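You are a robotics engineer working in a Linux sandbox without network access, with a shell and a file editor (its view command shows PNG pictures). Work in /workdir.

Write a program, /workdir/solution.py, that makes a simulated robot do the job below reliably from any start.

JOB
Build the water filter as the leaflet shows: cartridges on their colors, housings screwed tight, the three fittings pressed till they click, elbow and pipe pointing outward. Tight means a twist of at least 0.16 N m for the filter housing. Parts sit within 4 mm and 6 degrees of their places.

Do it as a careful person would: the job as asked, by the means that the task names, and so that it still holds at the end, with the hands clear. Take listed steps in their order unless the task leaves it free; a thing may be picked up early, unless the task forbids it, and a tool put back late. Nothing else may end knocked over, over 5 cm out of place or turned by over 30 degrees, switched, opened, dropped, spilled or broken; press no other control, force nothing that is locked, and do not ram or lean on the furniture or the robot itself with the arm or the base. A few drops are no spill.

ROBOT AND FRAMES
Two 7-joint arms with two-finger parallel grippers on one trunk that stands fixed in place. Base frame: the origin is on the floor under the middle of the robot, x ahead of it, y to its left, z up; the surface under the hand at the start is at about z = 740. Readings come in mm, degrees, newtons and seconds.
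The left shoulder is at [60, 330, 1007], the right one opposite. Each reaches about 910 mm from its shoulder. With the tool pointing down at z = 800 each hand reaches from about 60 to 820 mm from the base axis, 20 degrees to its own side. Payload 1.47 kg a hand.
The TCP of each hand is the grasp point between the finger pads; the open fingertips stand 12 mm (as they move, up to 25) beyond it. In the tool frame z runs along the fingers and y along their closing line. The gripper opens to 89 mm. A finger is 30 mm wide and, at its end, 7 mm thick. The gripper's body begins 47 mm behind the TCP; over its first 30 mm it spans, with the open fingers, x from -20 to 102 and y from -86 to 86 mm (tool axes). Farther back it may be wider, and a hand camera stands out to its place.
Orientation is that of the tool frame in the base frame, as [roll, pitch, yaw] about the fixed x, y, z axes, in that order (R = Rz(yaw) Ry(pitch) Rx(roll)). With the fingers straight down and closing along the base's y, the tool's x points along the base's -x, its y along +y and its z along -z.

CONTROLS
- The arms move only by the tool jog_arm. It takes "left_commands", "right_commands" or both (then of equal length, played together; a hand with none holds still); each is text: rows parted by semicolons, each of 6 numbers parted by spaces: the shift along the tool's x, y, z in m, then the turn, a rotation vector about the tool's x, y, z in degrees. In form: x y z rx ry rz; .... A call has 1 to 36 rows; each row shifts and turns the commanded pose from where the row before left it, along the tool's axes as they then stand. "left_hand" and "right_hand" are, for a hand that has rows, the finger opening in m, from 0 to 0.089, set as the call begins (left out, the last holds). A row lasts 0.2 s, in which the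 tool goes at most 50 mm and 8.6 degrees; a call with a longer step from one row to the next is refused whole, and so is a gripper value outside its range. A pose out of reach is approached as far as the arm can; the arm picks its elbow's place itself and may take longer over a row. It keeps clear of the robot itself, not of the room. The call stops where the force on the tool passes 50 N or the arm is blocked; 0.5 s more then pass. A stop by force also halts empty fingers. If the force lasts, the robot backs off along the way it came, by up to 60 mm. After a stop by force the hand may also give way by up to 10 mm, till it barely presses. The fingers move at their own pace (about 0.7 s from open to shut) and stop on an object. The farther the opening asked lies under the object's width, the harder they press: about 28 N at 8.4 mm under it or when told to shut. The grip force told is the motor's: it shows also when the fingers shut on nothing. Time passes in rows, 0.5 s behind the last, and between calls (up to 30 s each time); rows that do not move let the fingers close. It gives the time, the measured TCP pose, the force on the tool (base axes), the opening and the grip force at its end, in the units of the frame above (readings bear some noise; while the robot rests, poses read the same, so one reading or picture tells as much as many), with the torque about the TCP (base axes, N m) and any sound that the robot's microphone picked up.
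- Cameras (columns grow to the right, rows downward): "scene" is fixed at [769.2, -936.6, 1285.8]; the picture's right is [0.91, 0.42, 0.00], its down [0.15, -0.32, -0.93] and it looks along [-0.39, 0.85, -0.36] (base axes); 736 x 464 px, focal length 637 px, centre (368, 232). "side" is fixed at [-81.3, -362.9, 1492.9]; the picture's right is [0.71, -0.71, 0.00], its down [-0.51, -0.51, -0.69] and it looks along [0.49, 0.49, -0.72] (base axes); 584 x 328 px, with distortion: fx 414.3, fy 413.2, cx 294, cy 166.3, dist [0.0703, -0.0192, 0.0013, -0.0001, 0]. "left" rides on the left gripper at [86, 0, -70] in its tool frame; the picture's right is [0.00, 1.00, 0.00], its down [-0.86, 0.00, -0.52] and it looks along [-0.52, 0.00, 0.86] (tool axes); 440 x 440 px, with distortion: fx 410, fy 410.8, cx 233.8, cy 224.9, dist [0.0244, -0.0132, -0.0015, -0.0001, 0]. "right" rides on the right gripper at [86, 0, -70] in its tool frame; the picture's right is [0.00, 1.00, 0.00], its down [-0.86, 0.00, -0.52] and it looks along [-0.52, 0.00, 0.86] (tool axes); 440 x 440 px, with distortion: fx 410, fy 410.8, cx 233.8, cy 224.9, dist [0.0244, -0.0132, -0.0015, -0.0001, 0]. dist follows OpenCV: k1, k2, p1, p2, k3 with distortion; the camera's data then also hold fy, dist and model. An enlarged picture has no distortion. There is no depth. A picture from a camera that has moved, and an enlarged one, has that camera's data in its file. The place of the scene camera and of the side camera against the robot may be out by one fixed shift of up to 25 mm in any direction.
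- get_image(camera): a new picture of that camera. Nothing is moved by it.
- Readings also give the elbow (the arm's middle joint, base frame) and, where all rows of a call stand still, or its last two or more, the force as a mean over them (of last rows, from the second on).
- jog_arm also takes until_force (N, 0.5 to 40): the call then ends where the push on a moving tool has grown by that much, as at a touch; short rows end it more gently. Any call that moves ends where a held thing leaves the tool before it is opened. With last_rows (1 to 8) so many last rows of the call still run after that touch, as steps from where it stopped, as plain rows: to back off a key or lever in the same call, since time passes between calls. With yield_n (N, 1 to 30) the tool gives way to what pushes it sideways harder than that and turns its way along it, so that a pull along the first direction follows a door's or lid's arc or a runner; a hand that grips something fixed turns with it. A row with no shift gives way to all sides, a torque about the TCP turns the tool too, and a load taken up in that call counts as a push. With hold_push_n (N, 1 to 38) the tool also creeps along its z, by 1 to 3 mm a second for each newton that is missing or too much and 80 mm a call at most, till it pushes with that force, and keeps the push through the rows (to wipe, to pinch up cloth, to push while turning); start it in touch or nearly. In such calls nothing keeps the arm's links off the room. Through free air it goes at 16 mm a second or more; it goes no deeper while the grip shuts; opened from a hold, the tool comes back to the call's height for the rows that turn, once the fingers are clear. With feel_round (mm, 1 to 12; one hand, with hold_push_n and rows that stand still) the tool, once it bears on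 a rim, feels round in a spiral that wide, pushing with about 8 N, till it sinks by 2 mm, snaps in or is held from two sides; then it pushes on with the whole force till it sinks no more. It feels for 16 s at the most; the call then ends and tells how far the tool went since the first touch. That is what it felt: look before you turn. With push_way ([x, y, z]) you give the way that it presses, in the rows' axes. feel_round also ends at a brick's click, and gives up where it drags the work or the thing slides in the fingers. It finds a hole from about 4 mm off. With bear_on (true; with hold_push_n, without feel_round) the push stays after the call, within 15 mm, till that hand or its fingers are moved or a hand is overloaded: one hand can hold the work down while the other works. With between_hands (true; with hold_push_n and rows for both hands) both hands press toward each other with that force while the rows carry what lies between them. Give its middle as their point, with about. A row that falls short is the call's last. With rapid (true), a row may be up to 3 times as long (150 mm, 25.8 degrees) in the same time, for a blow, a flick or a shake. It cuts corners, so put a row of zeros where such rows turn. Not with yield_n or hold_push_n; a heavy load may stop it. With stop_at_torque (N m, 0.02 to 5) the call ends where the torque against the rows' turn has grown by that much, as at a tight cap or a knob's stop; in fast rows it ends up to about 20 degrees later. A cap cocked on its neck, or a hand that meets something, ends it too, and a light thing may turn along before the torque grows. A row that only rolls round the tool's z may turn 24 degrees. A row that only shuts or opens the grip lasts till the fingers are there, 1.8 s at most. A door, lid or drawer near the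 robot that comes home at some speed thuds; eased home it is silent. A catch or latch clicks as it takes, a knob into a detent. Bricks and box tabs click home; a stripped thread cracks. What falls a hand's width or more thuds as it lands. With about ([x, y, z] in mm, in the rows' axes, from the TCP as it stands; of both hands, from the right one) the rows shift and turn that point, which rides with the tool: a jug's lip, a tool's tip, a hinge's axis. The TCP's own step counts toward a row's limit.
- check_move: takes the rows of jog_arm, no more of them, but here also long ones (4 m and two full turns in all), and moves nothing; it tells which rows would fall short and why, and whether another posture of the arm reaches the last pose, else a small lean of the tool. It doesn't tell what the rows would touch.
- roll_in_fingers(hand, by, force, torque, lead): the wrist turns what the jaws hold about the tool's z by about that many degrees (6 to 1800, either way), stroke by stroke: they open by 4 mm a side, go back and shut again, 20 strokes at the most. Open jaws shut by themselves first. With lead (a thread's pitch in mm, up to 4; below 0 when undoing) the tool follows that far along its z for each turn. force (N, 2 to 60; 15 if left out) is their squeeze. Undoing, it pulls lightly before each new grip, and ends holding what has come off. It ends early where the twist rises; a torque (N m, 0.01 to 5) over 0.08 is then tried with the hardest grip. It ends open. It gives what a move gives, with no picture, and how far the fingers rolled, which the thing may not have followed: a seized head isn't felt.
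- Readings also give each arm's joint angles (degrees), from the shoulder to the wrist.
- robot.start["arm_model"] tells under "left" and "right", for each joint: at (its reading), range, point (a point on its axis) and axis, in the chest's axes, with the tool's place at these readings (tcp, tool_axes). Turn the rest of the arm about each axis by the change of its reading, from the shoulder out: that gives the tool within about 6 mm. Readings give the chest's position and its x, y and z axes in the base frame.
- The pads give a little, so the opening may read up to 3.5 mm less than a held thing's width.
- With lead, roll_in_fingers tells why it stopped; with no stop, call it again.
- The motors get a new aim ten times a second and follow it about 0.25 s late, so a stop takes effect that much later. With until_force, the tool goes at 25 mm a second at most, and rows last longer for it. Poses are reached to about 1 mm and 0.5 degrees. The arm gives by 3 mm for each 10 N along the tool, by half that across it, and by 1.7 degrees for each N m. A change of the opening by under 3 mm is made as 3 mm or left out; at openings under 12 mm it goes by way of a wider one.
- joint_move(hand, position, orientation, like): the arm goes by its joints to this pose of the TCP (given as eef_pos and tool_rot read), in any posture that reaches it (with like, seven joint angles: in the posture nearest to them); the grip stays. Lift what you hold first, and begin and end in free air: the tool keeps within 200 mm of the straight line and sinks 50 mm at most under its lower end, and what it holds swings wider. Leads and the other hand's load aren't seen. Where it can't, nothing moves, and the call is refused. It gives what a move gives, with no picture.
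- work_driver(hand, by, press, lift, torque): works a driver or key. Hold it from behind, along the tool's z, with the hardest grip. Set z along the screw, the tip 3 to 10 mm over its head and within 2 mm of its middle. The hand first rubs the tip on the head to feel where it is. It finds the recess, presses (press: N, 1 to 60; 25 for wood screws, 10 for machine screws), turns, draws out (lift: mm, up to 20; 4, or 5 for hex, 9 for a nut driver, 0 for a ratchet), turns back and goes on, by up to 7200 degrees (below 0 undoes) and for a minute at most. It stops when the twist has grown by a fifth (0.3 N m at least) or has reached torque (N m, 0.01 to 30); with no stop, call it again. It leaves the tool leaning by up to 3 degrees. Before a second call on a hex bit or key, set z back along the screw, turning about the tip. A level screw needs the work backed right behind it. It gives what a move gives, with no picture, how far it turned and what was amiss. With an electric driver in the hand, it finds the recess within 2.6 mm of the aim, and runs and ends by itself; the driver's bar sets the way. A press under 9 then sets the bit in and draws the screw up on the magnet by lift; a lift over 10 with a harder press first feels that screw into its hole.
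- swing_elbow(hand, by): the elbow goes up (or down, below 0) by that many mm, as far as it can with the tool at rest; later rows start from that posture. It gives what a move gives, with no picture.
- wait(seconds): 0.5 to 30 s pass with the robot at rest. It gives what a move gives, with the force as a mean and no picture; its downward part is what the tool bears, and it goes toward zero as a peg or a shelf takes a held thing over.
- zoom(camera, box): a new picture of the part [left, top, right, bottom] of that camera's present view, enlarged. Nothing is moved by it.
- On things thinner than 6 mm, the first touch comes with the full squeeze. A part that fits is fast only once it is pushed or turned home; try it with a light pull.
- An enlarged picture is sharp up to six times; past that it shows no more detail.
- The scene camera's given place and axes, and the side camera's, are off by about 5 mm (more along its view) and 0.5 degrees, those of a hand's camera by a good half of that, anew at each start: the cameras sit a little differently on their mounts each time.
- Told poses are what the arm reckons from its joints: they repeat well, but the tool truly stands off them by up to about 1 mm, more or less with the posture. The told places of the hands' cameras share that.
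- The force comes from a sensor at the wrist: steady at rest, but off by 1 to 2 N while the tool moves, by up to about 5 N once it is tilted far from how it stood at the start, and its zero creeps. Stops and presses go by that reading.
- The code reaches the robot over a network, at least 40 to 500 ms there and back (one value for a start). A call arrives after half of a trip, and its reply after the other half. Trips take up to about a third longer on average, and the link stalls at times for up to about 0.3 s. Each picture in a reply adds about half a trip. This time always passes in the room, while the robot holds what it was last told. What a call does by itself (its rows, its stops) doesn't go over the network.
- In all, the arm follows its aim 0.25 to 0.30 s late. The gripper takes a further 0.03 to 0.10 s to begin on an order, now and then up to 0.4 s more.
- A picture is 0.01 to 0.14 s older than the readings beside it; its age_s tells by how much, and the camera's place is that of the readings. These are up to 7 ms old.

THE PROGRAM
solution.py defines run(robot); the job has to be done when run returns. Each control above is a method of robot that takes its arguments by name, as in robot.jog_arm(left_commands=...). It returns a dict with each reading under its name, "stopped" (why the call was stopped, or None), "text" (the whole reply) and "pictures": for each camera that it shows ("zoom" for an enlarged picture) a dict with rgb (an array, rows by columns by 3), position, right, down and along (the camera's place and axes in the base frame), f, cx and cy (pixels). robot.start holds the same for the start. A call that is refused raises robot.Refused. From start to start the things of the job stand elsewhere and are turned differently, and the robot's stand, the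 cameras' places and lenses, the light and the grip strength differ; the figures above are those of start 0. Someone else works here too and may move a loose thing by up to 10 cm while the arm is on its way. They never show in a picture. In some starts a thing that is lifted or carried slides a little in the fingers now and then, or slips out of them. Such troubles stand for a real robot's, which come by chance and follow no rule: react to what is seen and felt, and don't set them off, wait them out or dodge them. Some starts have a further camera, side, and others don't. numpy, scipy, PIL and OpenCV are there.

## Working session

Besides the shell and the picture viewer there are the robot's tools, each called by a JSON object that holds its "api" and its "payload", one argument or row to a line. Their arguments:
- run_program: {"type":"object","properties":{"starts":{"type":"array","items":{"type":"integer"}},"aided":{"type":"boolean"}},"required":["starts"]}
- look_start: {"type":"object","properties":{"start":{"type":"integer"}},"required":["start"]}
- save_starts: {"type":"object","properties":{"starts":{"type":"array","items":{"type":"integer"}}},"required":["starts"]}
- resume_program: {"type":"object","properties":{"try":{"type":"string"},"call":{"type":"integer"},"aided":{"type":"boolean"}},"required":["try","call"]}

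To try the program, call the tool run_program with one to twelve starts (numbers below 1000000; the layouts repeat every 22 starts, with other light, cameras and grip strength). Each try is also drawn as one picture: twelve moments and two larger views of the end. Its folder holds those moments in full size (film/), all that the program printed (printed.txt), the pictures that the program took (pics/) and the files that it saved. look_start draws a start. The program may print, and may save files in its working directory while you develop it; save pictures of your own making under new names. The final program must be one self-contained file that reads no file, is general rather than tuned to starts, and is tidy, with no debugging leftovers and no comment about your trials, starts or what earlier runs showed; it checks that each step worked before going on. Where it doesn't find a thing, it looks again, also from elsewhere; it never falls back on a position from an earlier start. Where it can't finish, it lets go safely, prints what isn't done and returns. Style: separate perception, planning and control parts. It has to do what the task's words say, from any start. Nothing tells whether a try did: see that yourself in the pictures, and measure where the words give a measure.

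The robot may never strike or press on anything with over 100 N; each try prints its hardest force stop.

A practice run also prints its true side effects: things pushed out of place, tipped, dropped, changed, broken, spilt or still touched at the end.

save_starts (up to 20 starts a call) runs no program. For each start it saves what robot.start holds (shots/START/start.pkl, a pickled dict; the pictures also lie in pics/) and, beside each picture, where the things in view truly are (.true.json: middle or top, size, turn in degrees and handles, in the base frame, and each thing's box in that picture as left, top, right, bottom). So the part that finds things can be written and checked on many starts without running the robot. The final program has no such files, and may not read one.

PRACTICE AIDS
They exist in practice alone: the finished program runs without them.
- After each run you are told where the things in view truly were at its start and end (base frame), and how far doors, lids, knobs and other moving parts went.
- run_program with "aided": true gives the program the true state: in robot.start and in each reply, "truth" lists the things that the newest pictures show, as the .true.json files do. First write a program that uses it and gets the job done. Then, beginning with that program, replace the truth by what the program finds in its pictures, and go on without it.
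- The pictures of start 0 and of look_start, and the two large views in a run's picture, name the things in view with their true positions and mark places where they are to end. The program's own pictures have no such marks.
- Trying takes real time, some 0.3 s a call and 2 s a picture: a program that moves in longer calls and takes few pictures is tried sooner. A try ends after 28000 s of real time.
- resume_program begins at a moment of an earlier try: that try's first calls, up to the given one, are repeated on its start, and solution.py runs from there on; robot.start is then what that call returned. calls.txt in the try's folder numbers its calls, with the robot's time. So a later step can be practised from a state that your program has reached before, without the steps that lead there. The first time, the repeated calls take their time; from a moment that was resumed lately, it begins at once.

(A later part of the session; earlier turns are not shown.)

```bash
cd /workdir && cat src/50_planning.py
```

```text
# =============================================================================
# Planning: grasps
# =============================================================================

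PAD_HALF = 16.0         # half of a finger's width
FLOOR_GAP = 1.5         # left between a fingertip and what it reaches down to


@dataclass(eq=False)
class Grasp:
    pose: np.ndarray    # of the tool, in the part's frame
    width: float
    cost: float = 0.0
    play: float = 7.0   # how far each open finger stands from the part

    @property
    def opening(self):
        return min(round(self.width + 2 * self.play), FULL_OPENING) if self.width else 0

    @property
    def tilt(self):
        return angle_between(self.pose[:3, 2], -Z)


def tip_frame(tilt, depth, height, flip):
    """The tool's axes at the fingertips, for a hand that leans from a part's axis toward its +x.

    The pads reach `depth` past the axis and come down to `height` on it.
    """
    sine, cosine = np.sin(np.radians(tilt)), np.cos(np.radians(tilt))
    return (shift(PAD_HALF * cosine - depth, 0, height + PAD_HALF * sine) @ turn(Y, tilt)
            @ FINGERS_DOWN @ turn(Z, 180 * flip))


@lru_cache(maxsize=None)
def skin(kind):
    return np.vstack([solid.surface(1.5) for solid in kind.shape.solids])


def pinch(kind, frame, weighed=False):
    """The grasp that the pads make when they close from this tip frame; None if it is unsound.

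    It costs more the less of the part the pads touch, and, if weighed, the farther out that hangs.
    """
    local = apply(inverse(frame), skin(kind))
    between = local[(np.abs(local[:, 0]) < PAD_HALF + 1.5) & (local[:, 2] < 1.5) & (local[:, 2] > -40)]
    if not len(between):
        return None
    low, high = between[:, 1].min(), between[:, 1].max()
    held = between[(np.abs(between[:, 0]) < PAD_HALF - 2.5) & (between[:, 2] < -2.5)]
    sides = [held[np.abs(held[:, 1] - end) < 0.15][:, ::2] for end in (low, high)]
    if not (len(sides[0]) and len(sides[1])) or high - low > FULL_OPENING - 12:
        return None
    skew = distance.cdist(*(thinned(side, 60) for side in sides)).min() / (high - low)
    span = max(np.linalg.norm(np.ptp(side, axis=0)) for side in sides)
    if skew > 0.13 or span < 3:
        return None
    pose = frame @ shift(0, (low + high) / 2, -fingertip(high - low))
    lever = np.linalg.norm(apply(inverse(frame), kind.shape.middle)[::2] - sides[0].mean(0))
    return Grasp(pose, high - low, 1.5 * ramp(span, 18, 3) + 4 * skew + weighed * min(0.5 * lever / span, 3))


def grasps(world, kind, pose):
    """Ways to hold a part, cheapest first, each with the part's poses in which it may be used."""
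    flipped = shift(0, 0, kind.length) @ UPTURNED
    found = []
    for part in [pose] + [pose @ flipped] * kind.reversible:
        up = part[2, :3]
        if kind.round and abs(up[2]) < 0.75:
            part = part @ turn(Z, heading(up))
        if up[2] > 0.75:
            found += standing_grasps(kind, part, np.eye(4))
        elif up[2] > -0.75:
            found += lying_grasps(world, kind, part)
        elif not kind.reversible:
            found += standing_grasps(kind, part, flipped)
    found = [(replace(grasp, play=play, cost=grasp.cost + extra), poses) for grasp, poses in found
             if grasp for play, extra in ((7.0, 0), (3.5, 1.5))]
    return sorted(found, key=lambda entry: entry[0].cost)


def standing_grasps(kind, pose, top):
    turns = [turn(Z, angle) for angle in range(0, 360, 15)]
    found = []
    for tilt, height in itertools.product((0, 15, 30, 45, 60), kind.holds):
        depth = PAD_HALF * np.cos(np.radians(tilt)) + 10 * np.sin(np.radians(tilt))
        for side in [np.eye(4)] if kind.round else turns:
            grasp = pinch(kind, top @ side @ tip_frame(tilt, depth, height, 0))
            if grasp:
                grasp.cost += tilt / 25 + 0.15 * kind.holds.index(height)
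                poses = [pose @ way for way in turns] if kind.round else [pose]
                found += [(replace(grasp, pose=grasp.pose @ turn(Z, flip)), poses)
                          for flip in ((0, 180) if tilt else (0,))]
    return found


def lying_grasps(world, kind, pose):
    """Grasps across a lying part, and as a last resort from end to end."""
    above = turn(Z, heading(pose[2, :3]))
    ways = [(tilt, height, np.eye(4), abs(tilt - 45) / 40)
            for tilt in (45, 38, 52, 30, 60, 70, 90) for height in kind.holds]
    ways += [(90, height, np.eye(4), 3) for height in np.arange(-12, kind.length - 15, 14)]
    ways += [(90, kind.length / 2 - PAD_HALF, turn(Z, 90) @ shift(aside, 0, 0), 2 + abs(aside) / 10)
             for aside in (0, 9, -9)]
    found = []
    for tilt, height, twist, price in ways:
        depth = PAD_HALF * np.cos(np.radians(tilt)) + 14 * np.sin(np.radians(tilt))
        grasp = pinch(kind, above @ tip_frame(tilt, depth, height, 0) @ twist)
        width, middle = (grasp.width, grasp.pose[:3, 3]) if grasp else (24, np.zeros(3))
        for _ in range(2):
            frame = above @ tip_frame(tilt, depth, height, 0) @ twist
            centred = pose @ frame @ shift(0, apply(inverse(frame), middle)[1], 0)
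            tips = apply(centred, [(x, y * (width / 2 + reach), 0) for x in (-PAD_HALF, 0, PAD_HALF)
                                   for y in (-1, 1) for reach in (0, 7, 14)])
            depth -= max(0, (world.floor(tips, kind) + FLOOR_GAP - tips[:, 2]).max())
        grasp = pinch(kind, above @ tip_frame(tilt, depth, height, 0) @ twist, weighed=True)
        if grasp:
            grasp.cost += price
            found += [(replace(grasp, pose=grasp.pose @ turn(Z, flip)), [pose]) for flip in (0, 180)]
    return found


def presses(kind):
    """Ways to push a fitting home: shut fingers on its top, or for the pipe pads on its shoulder."""
    found = []
    for tilt, side, flip in itertools.product((0, 10, 20, 30, 40, 50, 60), range(0, 360, 15), (0, 1)):
        cosine = np.cos(np.radians(tilt))
        if kind is PIPE and tilt >= 30:
            frame, width = tip_frame(tilt, 2 * PAD_HALF * cosine - 1, 40, flip), 9.6
        elif kind is not PIPE and tilt <= 30 and (tilt or not flip):
            frame, width = tip_frame(tilt, PAD_HALF * cosine * (2 if tilt else 1), kind.length, flip), 0
        else:
            continue
        found.append(Grasp(turn(Z, side) @ frame @ shift(0, 0, -fingertip(width)), width,
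                           abs(tilt - 40 * (kind is PIPE)) / 20, play=5.0))
    return found


# =============================================================================
# Planning: free room, reach and routes
# =============================================================================

APPROACH = 60.0         # the empty hand comes this far along its own axis
ROUTE_GAP = 22.0        # kept between a travelling hand and everything else
ROBOT_BODY = [Box((-135, -45, 0), (-45, 45, 1500)), Box((-200, -120, 1450), (100, 120, 1900))]


class Room:
    """What an arm has to keep clear of."""

    SIDE, BACK = 560.0, 560.0       # how far beyond the board's middle there is sure to be no wall
    SIGHT = 45.0                    # clearances are told up to this size

    def __init__(self, world, but=(), more=()):
        self.solids = [*ROBOT_BODY, *more]
        self.limit, self.table_edge = np.array([1000.0, 700.0]), 0.0
        for thing in world.things(but):
            slab = shift(0, 0, -2 * (thing.kind in (BOARD, BASE)))
            self.solids += [thing.solids[0].moved(slab), *thing.solids[1:]]
        if world.board.pose is not None:
            self.limit = np.maximum(world.board.pose[:2, 3] + (self.BACK, self.SIDE), 620)
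            self.table_edge = world.board.pose[0, 3] - BOARD_HALF[1]
        if world.leaflet.pose is None:
            edge = 540 if world.board.pose is None else world.board.pose[0, 3] + BOARD_HALF[1] + 30
            self.solids.append(Box((edge, -450, TABLE_TOP), (1100, 450, 1005)))

    def clearance(self, points):
        """For each set of points, its least distance from anything; level tops count 2 mm lower."""
        gap = np.minimum(points[..., 2].min(1) - TABLE_TOP + 2, (self.limit - points[..., :2].max(1)).min(1))
        return np.minimum(gap, least_distance(self.solids, points, self.SIGHT))


def least_distance(solids, points, sight):
    centres = (points.min(1) + points.max(1)) / 2
    radii = np.linalg.norm(points.max(1) - centres, axis=1)
    gap = np.full(len(points), sight)
    for solid in solids:
        near = (solid.distance(centres) < radii + gap) & (gap > 0)
        if near.any():
            gap[near] = np.minimum(gap[near], solid.distance(points[near]).min(1))
    return gap


def posture_costs(chain, room, joints):
    """A price for each posture that grows as joints near their limits and links near things."""
    links = chain.link_points(joints)
    tools = chain.forward(joints)[0]
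    gap = np.minimum.reduce([links[..., 2].min(1) - TABLE_TOP,
                             (room.limit - links[..., :2].max(1)).min(1),
                             least_distance(room.solids, links[:, 2:], 120.0)]) - chain.LINK_RADIUS
    column = np.stack([np.tile(chain.shoulder - k * 70 * Z, (len(joints), 1)) for k in range(4)], 1)
    hand = apply(tools, [(0, 0, -20), (0, 0, -100), (70, 0, -80), (0, 0, -190)])
    own = np.concatenate([column, links[:, :6]], 1)
    gap = np.minimum(gap, np.linalg.norm(hand[:, :, None] - own[:, None], axis=3).min((1, 2)) - 115)
    spare = chain.spare(joints)
    return np.where((gap > 8) & (spare > 3), 2 * ramp(gap, 45, 8) + 1.5 * ramp(spare, 20, 3), np.inf)


def solve_postures(chain, room, tools, also):
    """Postures for the tool poses from which the poses in `also` can be reached too, with prices."""
    joints, costs = np.zeros((len(tools), 7)), np.full(len(tools), np.inf)
    wrists = tools[:, :3, 3] - 250 * tools[:, :3, 2] - chain.shoulder
    for swivel in (0, 45, -45):
        todo = np.flatnonzero((costs > 1.5) & (np.linalg.norm(wrists, axis=1) < 800))
        if not len(todo):
            break
        found, reached = chain.postures(tools[todo], swivel)
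        todo, found = todo[reached], found[reached]
        if not len(todo):
            continue
        price = posture_costs(chain, room, found)
        farther = tools[todo].copy()
        farther[:, :3, 3] += 12 * unit(wrists[todo])
        for poses in (farther, *(poses[todo] for poses in also)):
            near, reached = chain.follow(found, poses)
            jump = np.degrees(np.abs(near - found).max(1))
            price = np.maximum(price, np.where(reached & (jump < 50), ramp(jump, 25, 50)
                                               + posture_costs(chain, room, near), np.inf))
        price += abs(swivel) / 90
        better = price < costs[todo]
        joints[todo[better]], costs[todo[better]] = found[better], price[better]
    return joints, costs


def route(chain, room, start, goal, opening, load=None):
    """Postures between which the arm can swing by its joints from start to goal, or None."""
    body = np.vstack([thinned(points, 150) for points in hand_points(round(opening))]
                     + ([] if load is None else [thinned(load, 120)]))
    stops = np.vstack([start, goal, waypoints(chain, start), waypoints(chain, goal)])
    ends = np.isfinite(posture_costs(chain, room, stops))
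    tools = chain.forward(stops)[0]
    lengths = (distance.cdist(stops, stops, "chebyshev") + 0.3
               + distance.cdist(tools[:, :3, 3], tools[:, :3, 3]) / 300)
    if load is not None:
        lengths += 3 * ramp(tools[:, 0, 3], room.table_edge + 60, room.table_edge)

    def is_clear(one, other):
        count = int(np.degrees(np.abs(stops[other] - stops[one]).max()) / 2.5) + 3
        joints = np.linspace(stops[one], stops[other], count)
        poses = chain.forward(joints)[0]
        places, points = poses[:, :3, 3], apply(poses, body)
        bulge = np.linalg.norm(places - np.linspace(places[0], places[-1], count), axis=1).max()
        if bulge > 170 or places[:, 2].min() < places[[0, -1], 2].min() - 40:
            return False
        gap, wanted = room.clearance(points), np.full(count, ROUTE_GAP)
        for end, stop in ((0, one), (-1, other)):
            if stop < 2:
                moved = np.linalg.norm(points - points[end], axis=2).max(1)
                wanted = np.minimum(wanted, gap[end] - 1 + 0.1 * moved)
        safe = np.isfinite(posture_costs(chain, room, joints))
        return (gap >= wanted).all() and safe[0 if ends[one] else count // 3:].all()

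    frontier, before = [(0.0, 0.0, 0, None)], {}
    while frontier and 1 not in before:
        _, length, stop, parent = heapq.heappop(frontier)
        if stop not in before and (parent is None or is_clear(parent, stop)):
            before[stop] = parent
            for other in np.flatnonzero(ends):
                total = length + lengths[stop, other]
                heapq.heappush(frontier, (total + lengths[other, 1] * (other != 1), total, other, stop))
    if 1 not in before:
        return None
    path = [1]
    while before[path[0]]:
        path.insert(0, before[path[0]])
    return stops[path]


def waypoints(chain, joints):
    """Postures above this one, and plain ones with the fingers down, by which to leave it."""
    tool = chain.forward(joints)[0][0]
    inward = unit((chain.shoulder - tool[:3, 3]) * (1, 1, 0))
    raised = np.array([shift(height * (Z + lean * inward)) @ tool
                       for height, lean in ((35, 0), (70, 0), (120, 0), (190, 0), (70, 0.7), (150, 0.7), (260, 0.5))])
    found, reached = chain.follow(np.tile(joints, (len(raised), 1)), raised, rounds=12)
    plain = np.tile(np.radians([0, -15, 0, 115, 0, 80, 0]), (2, 1))
    plain[:, 0] = np.arctan2(-inward[1], -inward[0]) * chain.axes[0, 2]
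    plain[:, 6] = joints[6]
    plain[1, 1:6] = (plain[1, 1:6] + found[-1, 1:6]) / 2
    plain[1, 0] = (plain[1, 0] + found[-1, 0]) / 2
    return np.vstack([found[reached], plain])


# =============================================================================
# Planning: moving a part
# =============================================================================

LIFT = 45.0             # a part is raised this far before it travels
HOVER = 20.0            # and comes to a halt this far over what it goes into
ANY_HEADING = tuple(range(-165, 181, 15))
SHOVE = 50.0            # a hemmed-in part is pushed this far
FAIR_COST = 7.0         # a move that costs less needs no second thought


@dataclass(eq=False)
class Target:
    """Where a part is to be set down."""
    pose: np.ndarray
    entry: float = 0.0          # how deep it goes into or over something on the base
    slack: float = 6.0          # how far short of the pose it may come to rest
    overshoot: float = 6.0      # how far past the pose the hand feels for the bottom
    headings: tuple = ()        # the turns about the vertical to choose from, if the heading is free


@dataclass(eq=False)
class Reach:
    """A posture in which an arm holds a part, that stands in this pose, with this grasp."""
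< truncated lines 309-333 >
...f.pick.joints - self.pick.arm.joints).max()
        return self.pick.grasp.cost + self.pick.cost + self.place.cost + 0.12 * travel


class Planner:
    """Finds which arm can take a part how, and put it where."""

    def __init__(self, world, arms):
        self.world, self.arms = world, arms
        self.active = None          # the arm that is over the table; the other one is parked
        self.failed = []            # (arm, tool pose) that went wrong and isn't tried again

    def room(self, arm, but=(), parked=True):
        other = next(other for other in self.arms if other is not arm)
        return Room(self.world, but, other.chain.solids(other.parking if parked else other.joints))

    def lookout(self, point, reach, slant, azimuths):
        """The handiest arm and posture in which a camera looks at the point, or None."""
        sights = [np.sin(np.radians(slant)) * level(azimuth) + np.cos(np.radians(slant)) * Z for azimuth in azimuths]
        tools = np.array([camera_tool(point + reach * sight, -sight, level(roll))
                          for sight in sights for roll in range(0, 360, 30)])
        gaps = Room(self.world).clearance(apply(tools, np.vstack(hand_points(round(FULL_OPENING)))))
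        tools, found = tools[gaps > 30], []
        for arm in self.arms if len(tools) else ():
            joints, costs = solve_postures(arm.chain, self.room(arm), tools, ())
            costs += 0.3 * np.abs(joints - arm.joints).max(1) + (arm is not self.active)
            found += [(costs.min(), arm, joints[costs.argmin()])] * bool(costs.min() < np.inf)
        return min(found, key=lambda entry: entry[0])[1:] if found else None

    def reaches(self, thing, options, lift, arms=None, touching=False):
        """Those of the (grasp, part's pose) options that the arms can take up and leave again."""
        costs = self.hand_costs(thing, options, lift, touching)
        options = [option for option, cost in zip(options, costs) if cost < np.inf]
        if not options:
            return []
        tools = np.array([pose @ grasp.pose for grasp, pose in options])
        also = (tools @ shift(0, 0, -APPROACH), shift(0, 0, lift) @ tools)
        found = []
        for arm in arms or self.arms:
            joints, prices = solve_postures(arm.chain, self.room(arm, (thing,)), tools, also)
            prices += costs[costs < np.inf] + 0.4 * (arm is not self.active)
            for failed_arm, tool in self.failed:
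                prices += 4 * (failed_arm is arm) * (np.abs(tools - tool) < [0.3, 0.3, 0.3, 25]).all((1, 2))
            found += [Reach(arm, grasp, pose, posture, price)
                      for (grasp, pose), posture, price in zip(options, joints, prices) if price < np.inf]
        return found

    def hand_costs(self, thing, options, lift, touching=False):
        """A price for each option that grows as the hand comes near things."""
        room, costs = Room(self.world, (thing,)), np.zeros(len(options))
        own = {grasp: fits_round(thing.kind, grasp, touching) for grasp in {grasp for grasp, _ in options}}
        costs += [0 if own[grasp] else np.inf for grasp, _ in options]
        tools = np.array([pose @ grasp.pose for grasp, pose in options])
        sizes = [(round(grasp.width), grasp.opening) for grasp, _ in options]
        for size in set(sizes):
            shut, opened = hand_points(size[0]), hand_points(size[1])
            stages = [(opened, 0, 0), (shut, 0, 0), (opened, APPROACH / 3, 0), (opened, APPROACH, 0),
                      (shut, 0, lift / 3), (shut, 0, lift)]
            for (tips, body), back, up in stages:
                for points, least, ample in ((tips, 3.0, 9.0), (body, 7.0, 25.0)):
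                    todo = np.flatnonzero([size == other for other in sizes] & (costs < np.inf))
                    if len(todo):
                        gap = room.clearance(apply(shift(0, 0, up) @ tools[todo] @ shift(0, 0, -back), points))
                        costs[todo] = np.maximum(costs[todo], np.where(gap < least, np.inf,
                                                                       2 * ramp(gap, ample, least)))
        return costs

    def places(self, thing, grasps_, target, arms=None):
        """The reaches with which the part, held with one of these grasps, gets to the target."""
        shape = thing.kind.shape
        centre = apply(target.pose, shape.middle * (abs(target.pose[2, 2]) < 0.5))
        headings = target.headings or (ANY_HEADING if thing.kind.round else (0,))
        poses = np.array([turn(Z, angle, centre) @ target.pose for angle in headings])
        if target.headings:
            poses = poses[self.stands_free(thing, poses, target.entry)]
        options = [(grasp, pose) for grasp in grasps_ for pose in poses]
        reaches = self.reaches(thing, options, target.entry + HOVER, arms) if options else []
        for reach in reaches if target.entry else ():
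            reach.cost += 3 * (not in_sight(shift(0, 0, target.entry + HOVER) @ reach.tool, reach.pose[:3, 3]))
        return reaches

    def stands_free(self, thing, poses, entry):
        """For each pose, whether the part keeps clear of all but what it stands on."""
        points = apply(poses, thing.kind.shape.points)
        points[..., 2] = np.maximum(points[..., 2], points[..., 2].min() + entry + 12)
        return Room(self.world, (thing,)).clearance(points) > 10

    def move(self, thing, pose, target):
        """The best way to bring the part from this pose to the target in one grip, or None."""
        best, ways = None, grasps(self.world, thing.kind, pose)
        while ways and (best is None or ways[0][0].cost + 1.2 < best.cost):
            count = max(1, 96 // len(ways[0][1]))
            batch, ways = ways[:count], ways[count:]
            picks = self.reaches(thing, [(grasp, part) for grasp, parts in batch for part in parts], LIFT)
            usable = sorted({pick.grasp for pick in picks}, key=lambda grasp: grasp.cost)
            while usable and (best is None or usable[0].cost + 1.2 < best.cost):
                count = 6 if target.headings or thing.kind.round else 96
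                places, usable = self.places(thing, usable[:count], target), usable[count:]
                moves = [Move(pick, place, target) for pick in picks for place in places
                         if pick.grasp is place.grasp and pick.arm is place.arm]
                best = min(moves + [best] * bool(best), key=lambda move: move.cost, default=None)
        return best

    def plan(self, thing, goal):
        """The next move on the part's way to the goal: straight there, or to where it is regripped."""
        direct = self.arrival(thing, thing.pose, goal)
        if direct and direct.cost < FAIR_COST:
            return direct
        fallback = None
        for target in self.stopovers(thing, goal.pose[:3, 3]):
            first = self.move(thing, thing.pose, target)
            second = first and self.arrival(thing, first.place.pose, goal)
            if second:
                return direct if direct and direct.cost < max(first.cost, second.cost) + 2 else first
            fallback = fallback or first
        return direct or fallback

    def arrival(self, thing, pose, goal):
        """The best move to the goal; a fitting may get there askew, as it can be turned on its pin."""
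        move = self.move(thing, pose, goal)
        if thing.kind.round or move and move.cost < FAIR_COST - 2:
            return move
        headings = ANY_HEADING
        while len(headings) > 12:
            askew = self.move(thing, pose, replace(goal, headings=headings))
            if askew is None or move and move.cost < askew.cost + 2:
                break
            if self.aligning(thing, askew.place.pose, goal.pose):
                return askew
            stuck = heading((inverse(goal.pose) @ askew.place.pose)[:3, 0])
            headings = tuple(angle for angle in headings if abs(wrap(angle - stuck)) > 35)
        return move

    def stopovers(self, thing, toward):
        """Places on the board where the part may be set down, standing ones first."""
        kind, spots = thing.kind, self.free_spots(thing, toward)
        poses = [shift(spot) for spot in spots if kind is not PIPE]
        poses += [self.world.settled(kind, shift(spot - apply(rest, kind.shape.middle)) @ rest)
                  for spot in spots[:4] for rest in kind.rests if abs(rest[2, 2]) < 0.5]
        return [Target(pose, headings=ANY_HEADING) for pose in poses]

    def pressing(self, thing):
        """The best reach for pushing a fitting home, or None."""
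        reaches = self.reaches(thing, [(grasp, thing.pose) for grasp in presses(thing.kind)], 0, touching=True)
        return min(reaches, key=lambda reach: reach.cost + reach.grasp.cost, default=None)

    def shoving(self, thing):
        """The reach from which shut fingers push a hemmed-in part into the open, and their way; or None."""
        points, middle, board = thing.points, thing.middle, self.world.board
        others = self.world.solids(but=(thing,))
        best = np.inf, None
        for angle in range(0, 360, 15):
            way = level(angle)
            gaps = least_distance(others, points + np.outer((0, 0.2, 0.5, 1), SHOVE * way)[:, None], 40.0)
            end = apply(inverse(board.pose), middle + SHOVE * way)
            if gaps.min() < gaps[0] - 1 or gaps[-1] < 12 or end[1] < 30 - BOARD_HALF[1]:
                continue
            frame = shift(middle) @ turn(Z, angle - 90)
            local = apply(inverse(frame), points)
            frame = frame @ shift(0, local[np.abs(local[:, 0]) < PAD_HALF + 4, 1].min() - 18, 0)
            under = apply(frame, [(x, y, 0) for x in (-20, 0, 20) for y in np.arange(-11, SHOVE + 11, 6)])
            frame[2, 3] = self.world.floor(under, thing.kind).max() + 2 * FLOOR_GAP
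            if frame[2, 3] > points[:, 2].max() - 6:
                continue
            tools = [frame @ FINGERS_DOWN @ turn(Z, flip) @ shift(0, 0, -fingertip(0)) for flip in (0, 180)]
            for reach in self.reaches(thing, [(Grasp(inverse(thing.pose) @ tool, 0), thing.pose) for tool in tools], 0):
                cost = (reach.cost + self.hand_costs(thing, [(reach.grasp, shift(SHOVE * way) @ thing.pose)], 0)[0]
                        - gaps[-1] / 10 - 2 * abs(way @ thing.pose[:3, 2]))
                best = min(best, (cost, (reach, SHOVE * way)), key=lambda entry: entry[0])
        return best[1]

    def turning(self, thing, pose, angle):
        """The reach from which a mounted part in this pose is best turned about its axis, and how
        far (at most by the angle, anticlockwise from above); None if no hand can do it."""
        widest = 2 * thing.kind.shape.solids[0].radius
        ways = [way for way in grasps(self.world, thing.kind, pose)
                if thing.kind is not HOUSING or way[0].width > 0.9 * widest]
        best = np.inf, None
        while ways and ways[0][0].cost + 1.2 < best[0]:
            count = max(1, 96 // len(ways[0][1]))
            batch, ways = ways[:count], ways[count:]
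            reaches = self.reaches(thing, [(grasp, part) for grasp, parts in batch for part in parts], 0)
            for reach, free in zip(reaches, self.sweeps(thing, reaches, angle)):
                cost = reach.cost + reach.grasp.cost + 4 * (1 - free / angle)
                if abs(free) >= min(abs(angle), 25) and cost < best[0]:
                    best = cost, (reach, free)
        return best[1]

    def aligning(self, thing, pose, goal):
        """The same for the turn that gives a fitting on its pin the goal's heading, past nothing in its way."""
        angle = wrap(heading(goal[:3, 0]) - heading(pose[:3, 0])) or 0.1
        passed = np.array([turn(Z, part, pose[:3, 3]) @ pose for part in np.linspace(0, angle, 19)])
        if abs(angle) > 45 and not self.stands_free(thing, passed, PIN_HEIGHT)[2:].all():
            angle -= 360 * np.sign(angle)
        return self.turning(thing, pose, angle)

    def sweeps(self, thing, reaches, angle):
        """For each reach, how much of this turn about the part's axis the open hand can make."""
        free, hands_room = np.zeros(len(reaches)), Room(self.world, (thing,))
        for arm in self.arms:
            going = np.flatnonzero([reach.arm is arm for reach in reaches])
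            joints, room = np.array([reaches[k].joints for k in going]), self.room(arm, (thing,))
            for part in np.linspace(0, angle, int(np.ceil(abs(angle) / 10)) + 1)[1:]:
                if not len(going):
                    break
                tools = np.array([turn(Z, part, reaches[k].pose[:3, 3]) @ reaches[k].tool for k in going])
                joints, fine = arm.chain.follow(joints, tools)
                fine &= np.isfinite(posture_costs(arm.chain, room, joints)) & (arm.chain.spare(joints) > 8)
                for opening in {reaches[k].grasp.opening for k in going}:
                    alike = np.array([reaches[k].grasp.opening == opening for k in going])
                    for points, least in zip(hand_points(opening), (3.0, 6.0)):
                        fine[alike] &= hands_room.clearance(apply(tools[alike], points)) > least
                going, joints = going[fine], joints[fine]
                free[going] = part
        return free

    def free_spots(self, thing, toward, count=7):
        """Clear places on the board, near the way from the part to a point and in easy reach."""
        board = self.world.board.pose
        spots = apply(board, [(x, y, 0) for x in range(-375, 376, 25) for y in range(-125, 126, 25)])
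        others = self.world.solids(but=(thing,))
        gap = least_distance(others, (spots + 12 * Z)[:, None], 110.0)
        stretch = np.min([np.abs(np.linalg.norm((spots - arm.chain.shoulder)[:, :2], axis=1) - 480)
                          for arm in self.arms], axis=0)
        detour = np.linalg.norm(spots - thing.middle, axis=1) + np.linalg.norm(spots - toward, axis=1)
        costs = np.where(gap > 48, detour / 200 + stretch / 100 - gap / 25, np.inf)
        chosen = []
        while len(chosen) < count and costs.min() < np.inf:
            chosen.append(spots[costs.argmin()])
            costs[np.linalg.norm(spots - chosen[-1], axis=1) < 85] = np.inf
        return chosen


def fits_round(kind, grasp, touching):
    """Whether the hand gets to the grasp without meeting the part anywhere but with its pads."""
    for opening, back in ((grasp.opening, 0), (grasp.opening, APPROACH / 3), (round(grasp.width), 0)):
        tips, body = hand_points(opening)
        tool = grasp.pose @ shift(0, 0, -back)
        shut = opening < grasp.opening or not opening
        for points, least in ((tips, -2.0 if shut or touching else 2.0), (body, 2.5 if shut else 4.0)):
            if min(solid.distance(apply(tool, points)).min() for solid in kind.shape.solids) < least:
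                return False
    return True
```

```bash
cd /workdir && cat src/45_finder.py src/60_control.py
```

```text
# =============================================================================
# Perception: the model of the table, and finding things on it
# =============================================================================

LEAST_RATING = 0.36     # a thing that the pictures show less well than this isn't there
SURE_RATING = 0.5


@dataclass(eq=False)
class Thing:
    kind: Kind
    pose: np.ndarray = None         # None while it isn't known where the thing is
    mounted: bool = False           # it sits in its place on the base
    wound: float = 0.0              # how far it has been screwed down
    fast: bool = False              # it is tight or has clicked
    doubted: bool = False           # it has to be looked for before it is handled
    refuted: list = field(default_factory=list)     # poses that a closer look didn't bear out

    @property
    def solids(self):
        return [solid.moved(self.pose) for solid in self.kind.shape.solids]

    @property
    def points(self):
        return apply(self.pose, self.kind.shape.points)

    @property
    def middle(self):
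        return apply(self.pose, self.kind.shape.middle)


class World:
    """Where the things are believed to be."""

    def __init__(self):
        self.board, self.leaflet, self.base = Thing(BOARD), Thing(LEAFLET), Thing(BASE)
        self.holder, self.parts = Thing(HOLDER), [Thing(kind) for kind in PARTS]

    def loads(self, thing):
        """The parts that are mounted on a thing."""
        return [part for part in self.parts if part.mounted and thing is self.base]

    def put(self, thing, pose):
        """Notes where a thing is, and so where the things are that it carries."""
        if thing is self.board:
            self.holder.pose = pose @ shift(PIPE_HOLDER)
        for part in self.loads(thing):
            part.pose = pose @ inverse(thing.pose) @ part.pose
        thing.pose, thing.doubted = pose, False

    def things(self, but=()):
        return [thing for thing in (self.board, self.holder, self.leaflet, self.base, *self.parts)
                if thing.pose is not None and thing not in but]

    def solids(self, but=()):
        """What stands on the table and on the board, the board's own holders included."""
        return [solid for thing in self.things(but) for solid in thing.solids[thing is self.board:]]

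    def appearance(self, thing):
        """The thing's kind as it looks with what is mounted on it, and the solids that may hide it."""
        kind, loads = thing.kind, self.loads(thing)
        if loads:
            kind = replace(kind, shape=kind.shape.carrying(
                [(part.kind.shape, inverse(thing.pose) @ part.pose) for part in loads]))
        return kind, self.solids(but=(thing, *loads))

    def floor(self, points, kind):
        """The height of the table, the board, the base's plate or a socket's rim under the points."""
        height = np.full(points.shape[:-1], TABLE_TOP)
        for top, half in ((self.board, BOARD_HALF), (self.base, BASE_HALF)):
            if kind.name in (top.kind.name, LEAFLET.name):
                break
            if top.pose is not None:
                local = apply(inverse(top.pose), points)[..., :2]
                height = np.where((np.abs(local) <= half).all(-1), top.pose[2, 3], height)
                for socket in SOCKETS if top is self.base else ():
                    height += NECK_HEIGHT * (np.abs(np.linalg.norm(local - socket[:2], axis=-1) - 22.5) < 2.5)
        return height

    def plausibility(self, thing, pose):
        """0 for a pose off the table or inside another thing, less than 1 if nothing seems to bear it."""
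        if thing is self.board:
            return 1.0
        points = apply(pose, thing.kind.shape.points)
        centre = points.mean(0)
        others = [solid for other in self.things(but=(thing, self.board, self.holder, *self.loads(thing)))
                  for solid in other.solids[:1 if other is self.base else None]]
        gaps = np.min([np.full(len(points), 99.0), *(solid.distance(points) for solid in others)], axis=0)
        if (gaps < -4).mean() > 0.03 or apply(inverse(self.board.pose), centre)[1] < -BOARD_HALF[1] - TABLE_RIM:
            return 0.0
        contacts = np.float32(points[(gaps < 4) | (points[:, 2] - self.floor(points, thing.kind) < 4), :2])
        borne = len(contacts) and cv2.pointPolygonTest(cv2.convexHull(contacts), centre[:2].tolist(), True) > -12
        doubts = sum(mismatch(thing.kind, pose, other) < 12 for other in thing.refuted)
        return (1.0 if borne else 0.8) * 0.75 ** doubts

    def settled(self, kind, pose):
        """The pose raised or lowered till the thing touches what is under it."""
        points = apply(pose, kind.shape.points)
        return shift(0, 0, (self.floor(points, kind) - points[:, 2]).max()) @ pose


class Evidence:
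    """A picture prepared for trying very many poses against it."""

    DIRECTIONS = 8

    def __init__(self, view, colour, screens, tolerance):
        self.view, self.colour = view, view.likeness(colour)
        rows, columns = np.gradient(view.tones(1.0) * np.float32([0.7, 1, 1]), axis=(0, 1))
        xx, yy, xy = (columns ** 2).sum(2), (rows ** 2).sum(2), (rows * columns).sum(2)
        strength = (xx + yy) / (xx + yy + 0.035 ** 2)
        along = np.arctan2(2 * xy, xx - yy) + np.pi
        self.scale = view.focal / (view.eye[2] - TABLE_TOP)
        pixels = tolerance * self.scale
        disc = cv2.getStructuringElement(cv2.MORPH_ELLIPSE, (2 * round(0.6 * pixels) + 1,) * 2)
        self.edges = np.stack([cv2.GaussianBlur(cv2.dilate(
            np.float32(strength * ramp(np.cos(along - angle), 0.2, 0.9)), disc), (0, 0), pixels / 2)
            for angle in np.linspace(0, 2 * np.pi, self.DIRECTIONS, False)])
        self.clear = np.ones(self.colour.shape, np.uint8)
        for screen in [*view.fingers, *screens]:
            outline, depth = view.project(screen.surface(screen.reach / 3))
            if (depth > 20).any():
                cv2.fillConvexPoly(self.clear, cv2.convexHull(np.int32(outline[depth > 20])), 0)
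        self.clear[[0, -1]] = self.clear[:, [0, -1]] = 0

    def _locate(self, places, offsets):
        pose, view = self.view.pose, self.view
        local = (np.float32((places - pose[:3, 3]) @ pose[:3, :3]).T[:, :, None]
                 + np.float32(offsets @ pose[:3, :3]).T[:, None])
        rays = local[:2] / np.maximum(local[2], 1)
        column, row = (np.clip(rays[k] * view.focal + np.float32(view.centre[k] + 0.5), 0,
                               view.size[k] - 1).astype(np.int32) for k in (0, 1))
        return rays, row, column

    def colour_at(self, places, offsets):
        """For each place, the sum of the colour's likeness at the offsets, and how many show."""
        _, row, column = self._locate(places, offsets)
        clear = self.clear[row, column]
        return np.array([(self.colour[row, column] * clear).sum(1), clear.sum(1)])

    def busy_at(self, places, offset, radius):
        """For each place, how full of edges the picture is around the offset."""
        size = 2 * round(radius * self.scale) + 1
        _, row, column = self._locate(places, offset)
        return cv2.blur(self.edges.max(0) * self.clear, (size, size))[row, column][:, 0]

    def edges_at(self, places, offsets, tangents):
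        """The same for the strength of edges that run along the tangents."""
        rays, row, column = self._locate(places, offsets)
        x, y, z = np.float32(tangents @ self.view.pose[:3, :3]).T
        angle = np.arctan2(y - rays[1] * z, x - rays[0] * z)
        direction = np.rint(angle * (self.DIRECTIONS / np.pi)).astype(np.int32) % self.DIRECTIONS
        clear = self.clear[row, column]
        return np.array([(self.edges[direction, row, column] * clear).sum(1), clear.sum(1)])


@dataclass
class Search:
    """Where to look for a thing's middle, and how finely."""
    low: np.ndarray
    high: np.ndarray
    step: float = 3.0
    headings: np.ndarray = field(default_factory=lambda: np.arange(0, 360, 10))


def search_area(world, thing, middle=None, reach=None):
    """The search for a thing around a point, or else wherever it may stand."""
    if thing is world.board:
        return Search(np.array([250, -200]), np.array([750, 350]), 10, np.arange(-100, -79, 2))
    board = world.board.pose[:3, 3]
    if thing is world.leaflet:
        return Search(board + (185, -500, 0), board + (450, 400, 0), 4, np.arange(-130, -49, 3))
    low, high = board + (-200, -560, 0), board + (400, 560, 0)
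    if middle is not None:
        low, high = np.maximum(low, middle - reach), np.minimum(high, middle + reach)
    return Search(low, high, 6, np.arange(0, 360, 6)) if thing is world.base else Search(low, high)


def propose(world, kind, rests, views, search, screens, count=8):
    """The likeliest rough poses of a thing, out of all places, rests and headings."""
    shape = kind.shape
    grid = np.stack(np.meshgrid(*(np.arange(low, high, search.step) for low, high
                                  in zip(search.low[:2], search.high[:2])), [0]), -1).reshape(-1, 3)
    grid[:, 2] = world.floor(grid, kind)
    evidence = [Evidence(view, kind.colour, screens, search.step) for view in views]
    found = []
    for rest in rests:
        key = min(shape.spots, key=lambda spot: np.linalg.norm(spot - shape.middle))
        rest = shift(*-apply(rest, key)[:2], -apply(rest, shape.points)[:, 2].min()) @ rest
        key = apply(rest, key)[None]
        places = grid if kind is BOARD else grid[promising(evidence, grid, key, kind)]
        near = [(item, item.view.shows(places + key, border=-30 - 0.4 * np.ptp(shape.points, axis=0).max()))
                for item in evidence]
        marks = thinned(np.stack(shape.edges(apply(inverse(rest), (0, -1, 450))), 1), 60)
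        spots = thinned(shape.spots, 20)
        period = 1 if kind.round and abs(rest[2, 2]) > 0.9 else 180 if kind.reversible else 360
        for angle in search.headings[search.headings < period]:
            pose = turn(Z, angle) @ rest
            edge, colour = np.zeros((2, 2, len(places)))
            for item, shown in near:
                colour[:, shown] += item.colour_at(places[shown], apply(pose, spots))
                edge[:, shown] += item.edges_at(places[shown], apply(pose, marks[:, 0]),
                                                marks[:, 1] @ pose[:3, :3].T)
            score = (edge[0] / (edge[1] + 0.25 * len(marks))
                     * (0.2 + colour[0] / (colour[1] + 0.1 * len(spots))))
            found += [(score[k], shift(places[k]) @ pose) for k in np.argsort(-score)[:12]]
    chosen = []
    for _, pose in sorted(found, key=lambda entry: -entry[0]):
        if len(chosen) < count and all(mismatch(kind, pose, other) > 3 * search.step for other in chosen):
            chosen.append(pose)
    return chosen


def promising(evidence, grid, key, kind):
    """The places where the colour shows; for a thing of no hue, edges have to be near too."""
    keep = np.zeros(len(grid), bool)
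    for item in evidence:
        hopeful = item.colour_at(grid, key)[0] > 0.3
        if kind.colour not in HUES:
            hopeful &= item.busy_at(grid, key, 0.12 * np.ptp(kind.shape.points, axis=0).max()) > 0.25
        keep |= hopeful
    return keep


def mismatch(kind, pose, other):
    """How far apart two poses put the ends of a thing, alike ends counting as the same."""
    low, high = kind.shape.points.min(0), kind.shape.points.max(0)
    ends = [low[2] * Z, high[2] * Z] + ([] if kind.round else [high[0] * X + high[2] * Z, low])
    here, there = apply(pose, ends), apply(other, ends)
    return min(np.linalg.norm(here - there[::way], axis=1).max()
               for way in ((1, -1) if kind.reversible else (1,)))


def colour_support(colour, spots, views, screens=()):
    """The share of the visible spots that have this colour."""
    values = []
    for view in views:
        shown = view.shows(spots, screens)
        if shown.any():
            values += list(sample(view.likeness(colour), view.project(spots[shown])[0][None])[0])
    return float(np.mean(values or [0]))


def rating(kind, pose, views, screens=()):
    """From 0 to 1, how well the pictures show this thing in this pose."""
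    support, count = edge_support(kind.shape, pose, views, screens)
    colour = colour_support(kind.colour, apply(pose, kind.shape.spots), views, screens)
    return support * count / (count + 10) * (0.25 + 0.75 * colour)


def refine(world, kind, pose, views, screens, spreads):
    """Fits a thing that rests on something: level if the pictures agree, else leaning."""
    shape = kind.shape
    flat = world.settled(kind, nearest_rest(kind, pose))
    if kind not in PARTS:
        return fit_pose(shape, Belief(flat, (20, 20, 0.001, 0.001, 0.001, 30)), views, spreads, screens)
    flat = fit_pose(shape, Belief(flat, (20, 20, 0.2, 0.3, 0.3, 30)), views, spreads, screens)
    leaning = fit_pose(shape, Belief(pose, (20, 20, 6, 12, 12, 30)), views, spreads, screens)
    lowered = world.settled(kind, leaning)
    if abs(lowered[2, 3] - leaning[2, 3]) < 9:
        leaning = fit_pose(shape, Belief(lowered, (20, 20, 1.0, 12, 12, 30)), views, spreads[-2:], screens,
                           start=leaning)
    gain = edge_support(shape, leaning, views, screens)[0] - edge_support(shape, flat, views, screens)[0]
    points = apply(leaning, shape.points)
    propped = np.ptp(world.floor(points, kind)) > 1 or any(solid.distance(points).min() < 4 for solid in screens)
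    return leaning if gain > (0.05 if propped else 0.2) else flat


def nearest_rest(kind, pose):
    """The pose tipped by the least angle into an attitude in which the thing rests."""
    turns = []
    for rest in kind.rests + kind.rare_rests + (UPTURNED,) * kind.reversible:
        up = pose[:3, :3] @ rest[2, :3]
        if kind.round and abs(rest[2, 2]) < 0.5:
            up = unit(Z - pose[:3, 2] * pose[2, 2] + 1e-6 * pose[:3, 0])
        turns.append((angle_between(up, Z), np.cross(up, Z) + 1e-12))
    angle, axis = min(turns, key=lambda entry: entry[0])
    return turn(axis, angle, apply(pose, kind.shape.middle)) @ pose


def leaning_rests(kind):
    """Attitudes in which a part may lie with one end or one side propped up."""
    lying = [rest for rest in kind.rests if abs(rest[2, 2]) < 0.5]
    angles = (18, 40, 65) if kind.reversible else (18, -18, 40, -40, -65, 65)
    pitched = [turn(np.cross(rest[:3, 2], Z), angle) @ rest for rest in lying for angle in angles]
    rolled = [rest @ turn(Z, angle) for rest in lying for angle in (25, -25) if not kind.round]
    return pitched + rolled


def detect(world, thing, views, search):
    """The thing's best pose in the pictures, with its rating; known things are left out."""
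    kind, screens = world.appearance(thing)
    best = 0.0, None
    for rests in (kind.rests, kind.rare_rests, leaning_rests(kind)):
        if rests and best[0] < SURE_RATING:
            for pose in propose(world, kind, rests, views, search, screens):
                pose = refine(world, kind, pose, views, screens, (1.5 * search.step, 3, 2, 1.2, 1))
                score = rating(kind, pose, views, screens) * world.plausibility(thing, pose)
                best = max(best, (score, pose), key=lambda entry: entry[0])
    return best


CLOSE_SPREADS = (4, 2.5, 1.5, 1.0, 0.6)


def track(world, thing, views):
    """The pose of the base or of a loose part near the one believed, with its rating."""
    kind, screens = world.appearance(thing)
    if kind in PARTS:
        pose = refine(world, kind, thing.pose, views, screens, CLOSE_SPREADS)
    else:
        pose = fit_pose(kind.shape, Belief(thing.pose, (2, 2, 0.001, 0.001, 0.001, 0.6)), views,
                        CLOSE_SPREADS, screens)
    return rating(kind, pose, views, screens), pose


def track_mounted(world, thing, seat, views):
    """The pose of a part that should sit in this seat, with its rating; 0 if it is beside it."""
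    kind, screens = thing.kind, world.solids(but=(thing, world.base))
    pose = fit_pose(kind.shape, Belief(seat, (1.5, 1.5, 1, 1.5, 1.5, 10)), views, CLOSE_SPREADS[1:], screens)
    return rating(kind, pose, views, screens) * (np.linalg.norm((pose - seat)[:2, 3]) < 3.5), pose


def fit_held(kind, pose, view):
    """Where the part in the hand is: as it was gripped, or slid or swung if that fits clearly better."""
    closing, pads = view.tool[:3, 1], apply(view.tool, 8 * Z)
    down = unit(closing * closing[2] - Z)
    axes, hinge = np.c_[np.cross(closing, down), closing, down], apply(inverse(pose), pads)
    cases = [(0.0, (0.7, 0.6, 0.4, 0.6, 1.5, 3), pose)]
    cases += [(0.04, (0.7, 0.6, 20, 0.6, 1.5, 3), shift(way * down) @ pose) for way in range(-5, 32, 6)]
    cases += [(0.06, (1.0, 0.6, 1.0, 0.6, 15, 3), turn(closing, angle, pads) @ pose)
              for angle in (5, -5, 12, -12, 22, -22, 33, -33)]
    fits = [(fit_pose(kind.shape, Belief(pose, sigma, axes, hinge), [view], CLOSE_SPREADS[not doubt:], start=start),
             doubt) for doubt, sigma, start in cases]
    return max(fits, key=lambda fit: edge_support(kind.shape, fit[0], [view])[0] - fit[1])[0]


def socket_colours(world, views):
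    """The colours of the sockets' floors, from IN to OUT."""
    screens = world.solids(but=(world.base,))
    ring = 13.5 * np.array([level(angle) for angle in range(0, 360, 20)])
    match = {(k, colour): colour_support(colour, apply(world.base.pose, socket + ring), views, screens)
             for k, socket in enumerate(SOCKETS) for colour in CARTRIDGES}
    return max(itertools.permutations(CARTRIDGES), key=lambda order: sum(map(match.get, enumerate(order))))

# =============================================================================
# Control: the arms
# =============================================================================

class Setback(Exception):
    """Something went wrong that a fresh look and another try may mend."""


class Refusal(Setback):
    """The robot didn't take a call."""


class Bump(Setback):
    """The hand met something that it didn't know of."""


class Rig:
    """The link to the robot, with its newest readings and the sounds heard so far."""

    def __init__(self, robot):
        self.robot, self.reading, self.sounds = robot, dict(robot.start), []
        chest = make_pose(np.array(self.reading["chest axes"]).T, self.reading["chest position"])
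        self.arms = [Arm(self, hand, Chain(self.reading["arm_model"][hand], chest)) for hand in HANDS]

    def call(self, control, **arguments):
        try:
            reply = getattr(self.robot, control)(**arguments)
        except self.robot.Refused as refusal:
            raise Refusal(f"{control} was refused: {refusal}") from refusal
        self.reading.update(reply)
        self.sounds += [str(reply["heard"])] if reply.get("heard") else []
        return reply


class Arm:
    """One arm with its gripper and its camera; all poses are given in the base frame."""

    def __init__(self, rig, hand, chain):
        self.rig, self.hand, self.chain, self.camera = rig, hand, chain, Camera()
        self.load = self.grasp = None       # the part that the hand carries, and how
        side = np.sign(chain.shoulder[1])
        aside = shift(chain.shoulder + (230, side * 110, 115)) @ turn(Z, 180 + side * 25) @ FINGERS_DOWN
        self.parking = chain.postures(aside[None])[0][0]

    def _read(self, name):
        return np.array(self.rig.reading[f"{self.hand}_{name}"], float)

    @property
    def pose(self):
        rotation = Rotation.from_euler("xyz", self._read("tool_rot"), degrees=True)
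        return make_pose(rotation.as_matrix(), self._read("eef_pos"))

    @property
    def joints(self):
        return np.radians(self._read("joint angles"))

    @property
    def opening(self):
        return float(np.clip(self._read("opening"), 0, FULL_OPENING))

    @property
    def force(self):
        return self._read("contact_force")

    @property
    def torque(self):
        return self._read("torque")

    def hold(self, thing, pose, grasp):
        """Notes that the fingers hold a part that is in this pose now."""
        self.load, self.grasp = thing, replace(grasp, pose=inverse(pose) @ self.pose, width=self.opening)
        thing.pose = pose

    def _command(self, control, **arguments):
        """Calls a control that moves and keeps track of the load; tells why it was stopped, if it was."""
        stopped = self.rig.call(control, **arguments)["stopped"]
        if self.load is not None:
            thing = self.load
            thing.pose = self.pose @ inverse(self.grasp.pose)
            if stopped or self.opening < self.grasp.width - 6:
                self.rest()
            if self.opening < 3:
                self.load, thing.doubted = None, True
                raise Setback(f"the {thing.kind.name} slipped out of the fingers")
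            if self.opening < self.grasp.width - 6:
                self.grasp = replace(self.grasp, width=self.opening)
                raise Setback(f"the {thing.kind.name} shifted in the fingers")
        return stopped

    def jog(self, poses, opening=None, **options):
        """Plays one row for each pose; tells why that was stopped, if it was."""
        if opening is not None:
            options[f"{self.hand}_hand"] = opening / 1000
        steps = [inverse(before) @ after for before, after in itertools.pairwise([self.pose, *poses])]
        rows = [" ".join(f"{number:.6f}" for number in
                         np.r_[step[:3, 3] / 1000, np.degrees(rotation_vector(step[:3, :3]))]) for step in steps]
        for first in range(0, len(rows), 36):
            options[f"{self.hand}_commands"] = ";".join(rows[first:first + 36])
            stopped = self._command("jog_arm", **options)
            if stopped:
                return stopped
        return None

    def move(self, target, stride=20.0, **options):
        """Goes straight to the target, by at most `stride` mm a row."""
        return self.jog(straight(self.pose, target, stride), **options)

    def feel(self, target, force, slow=10.0):
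        """Goes toward the target till it meets this force, gently over the last `slow` mm."""
        self.rest()
        way = np.linalg.norm(target[:3, 3] - self.pose[:3, 3])
        near = shift(min(slow, way) * unit(self.pose[:3, 3] - target[:3, 3])) @ target
        return self.jog(straight(self.pose, near, 5.0) + straight(near, target, 1.7), until_force=force)

    def wind(self, centre, angle, lead=0.0, **options):
        """Turns about the vertical through the centre, anticlockwise from above; tells how far it got."""
        start = self.pose
        angles = np.linspace(0, angle, int(np.ceil(abs(angle) / 8.4)) + 1)[1:]
        self.jog([shift(0, 0, lead * part / 360) @ turn(Z, part, centre) @ start for part in angles], **options)
        return wrap(heading((self.pose @ inverse(start))[:3, 0]) - angle / 2) + angle / 2

    def swing(self, joints):
        """Goes to a posture by the joints; a refused leg is halved, and at last played as rows."""
        tool = self.chain.forward(joints)[0][0]
        angles = Rotation.from_matrix(tool[:3, :3]).as_euler("xyz", degrees=True)
        try:
            return self._command("joint_move", hand=self.hand, position=tool[:3, 3].tolist(),
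                                 orientation=angles.tolist(), like=np.degrees(joints).tolist())
        except Refusal:
            if np.degrees(np.abs(joints - self.joints).max()) > 25:
                return self.swing((self.joints + joints) / 2) or self.swing(joints)
            poses = [self.pose, *self.chain.forward(np.linspace(self.joints, joints, 4)[1:])[0]]
            return self.jog([pose for pair in itertools.pairwise(poses) for pose in straight(*pair, 30.0)])

    def back_off(self, opening):
        """Opens the fingers and draws the hand back along its own axis."""
        self.load = None
        self.set_opening(opening)
        self.move(self.pose @ shift(0, 0, -APPROACH), stride=10)

    def set_opening(self, opening):
        self.jog([self.pose], opening)

    def rest(self):
        self.rig.call("wait", seconds=0.5)

    def look(self, points=None):
        """A picture from the resting hand, enlarged to frame the points if they are given."""
        self.rest()
        if points is not None:
            lens = self.rig.robot.start["pictures"][self.hand]
            local, size = apply(inverse(self.pose @ CAMERA_IN_TOOL), points), min(lens["rgb"].shape[:2])
            pixels = local[:, :2] / np.maximum(local[:, 2:], 1) * lens["f"] + (lens["cx"], lens["cy"])
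            half = int(max(0.55 * np.ptp(pixels, axis=0).max() + 10, size / 8))
            if half < 0.4 * size:
                middle = np.clip((pixels.min(0) + pixels.max(0)) / 2, half, size - half).astype(int)
                reply = self.rig.call("zoom", camera=self.hand, box=np.r_[middle - half, middle + half].tolist())
                return View(reply["pictures"]["zoom"], self.camera, self.pose, self.opening)
        reply = self.rig.call("get_image", camera=self.hand)
        return View(reply["pictures"][self.hand], self.camera, self.pose, self.opening)


class Motion:
    """Takes one hand at a time over the table, while the other waits at the side."""

    def __init__(self, planner):
        self.planner = planner

    def travel(self, arm, joints, opening=None):
        """Swings the arm to a posture; an empty hand ends there at the given opening."""
        for other in self.planner.arms:
            if other is not arm:
                self.park(other)
        self.planner.active = arm
        self._swing(arm, joints, opening)

    def park(self, arm):
        if np.abs(arm.joints - arm.parking).max() > 0.15:
            self._swing(arm, arm.parking)

    def _swing(self, arm, joints, opening=None):
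        room = self.planner.room(arm, (arm.load,), parked=False)
        if opening is not None and opening < arm.opening - 3:
            if room.clearance(apply(arm.pose, hand_points(round(opening))[0])[None])[0] > 3:
                arm.set_opening(opening)
        load = None if arm.load is None else apply(inverse(arm.pose), arm.load.points)
        stops = route(arm.chain, room, arm.joints, joints, arm.opening, load)
        if stops is None:
            raise Setback(f"the {arm.hand} arm has no free way")
        for stop in stops:
            stopped = arm.swing(stop)
            if stopped:
                raise Bump(f"the {arm.hand} arm was stopped on its way: {stopped}")
        if opening is not None and abs(opening - arm.opening) > 2:
            arm.set_opening(opening)
```

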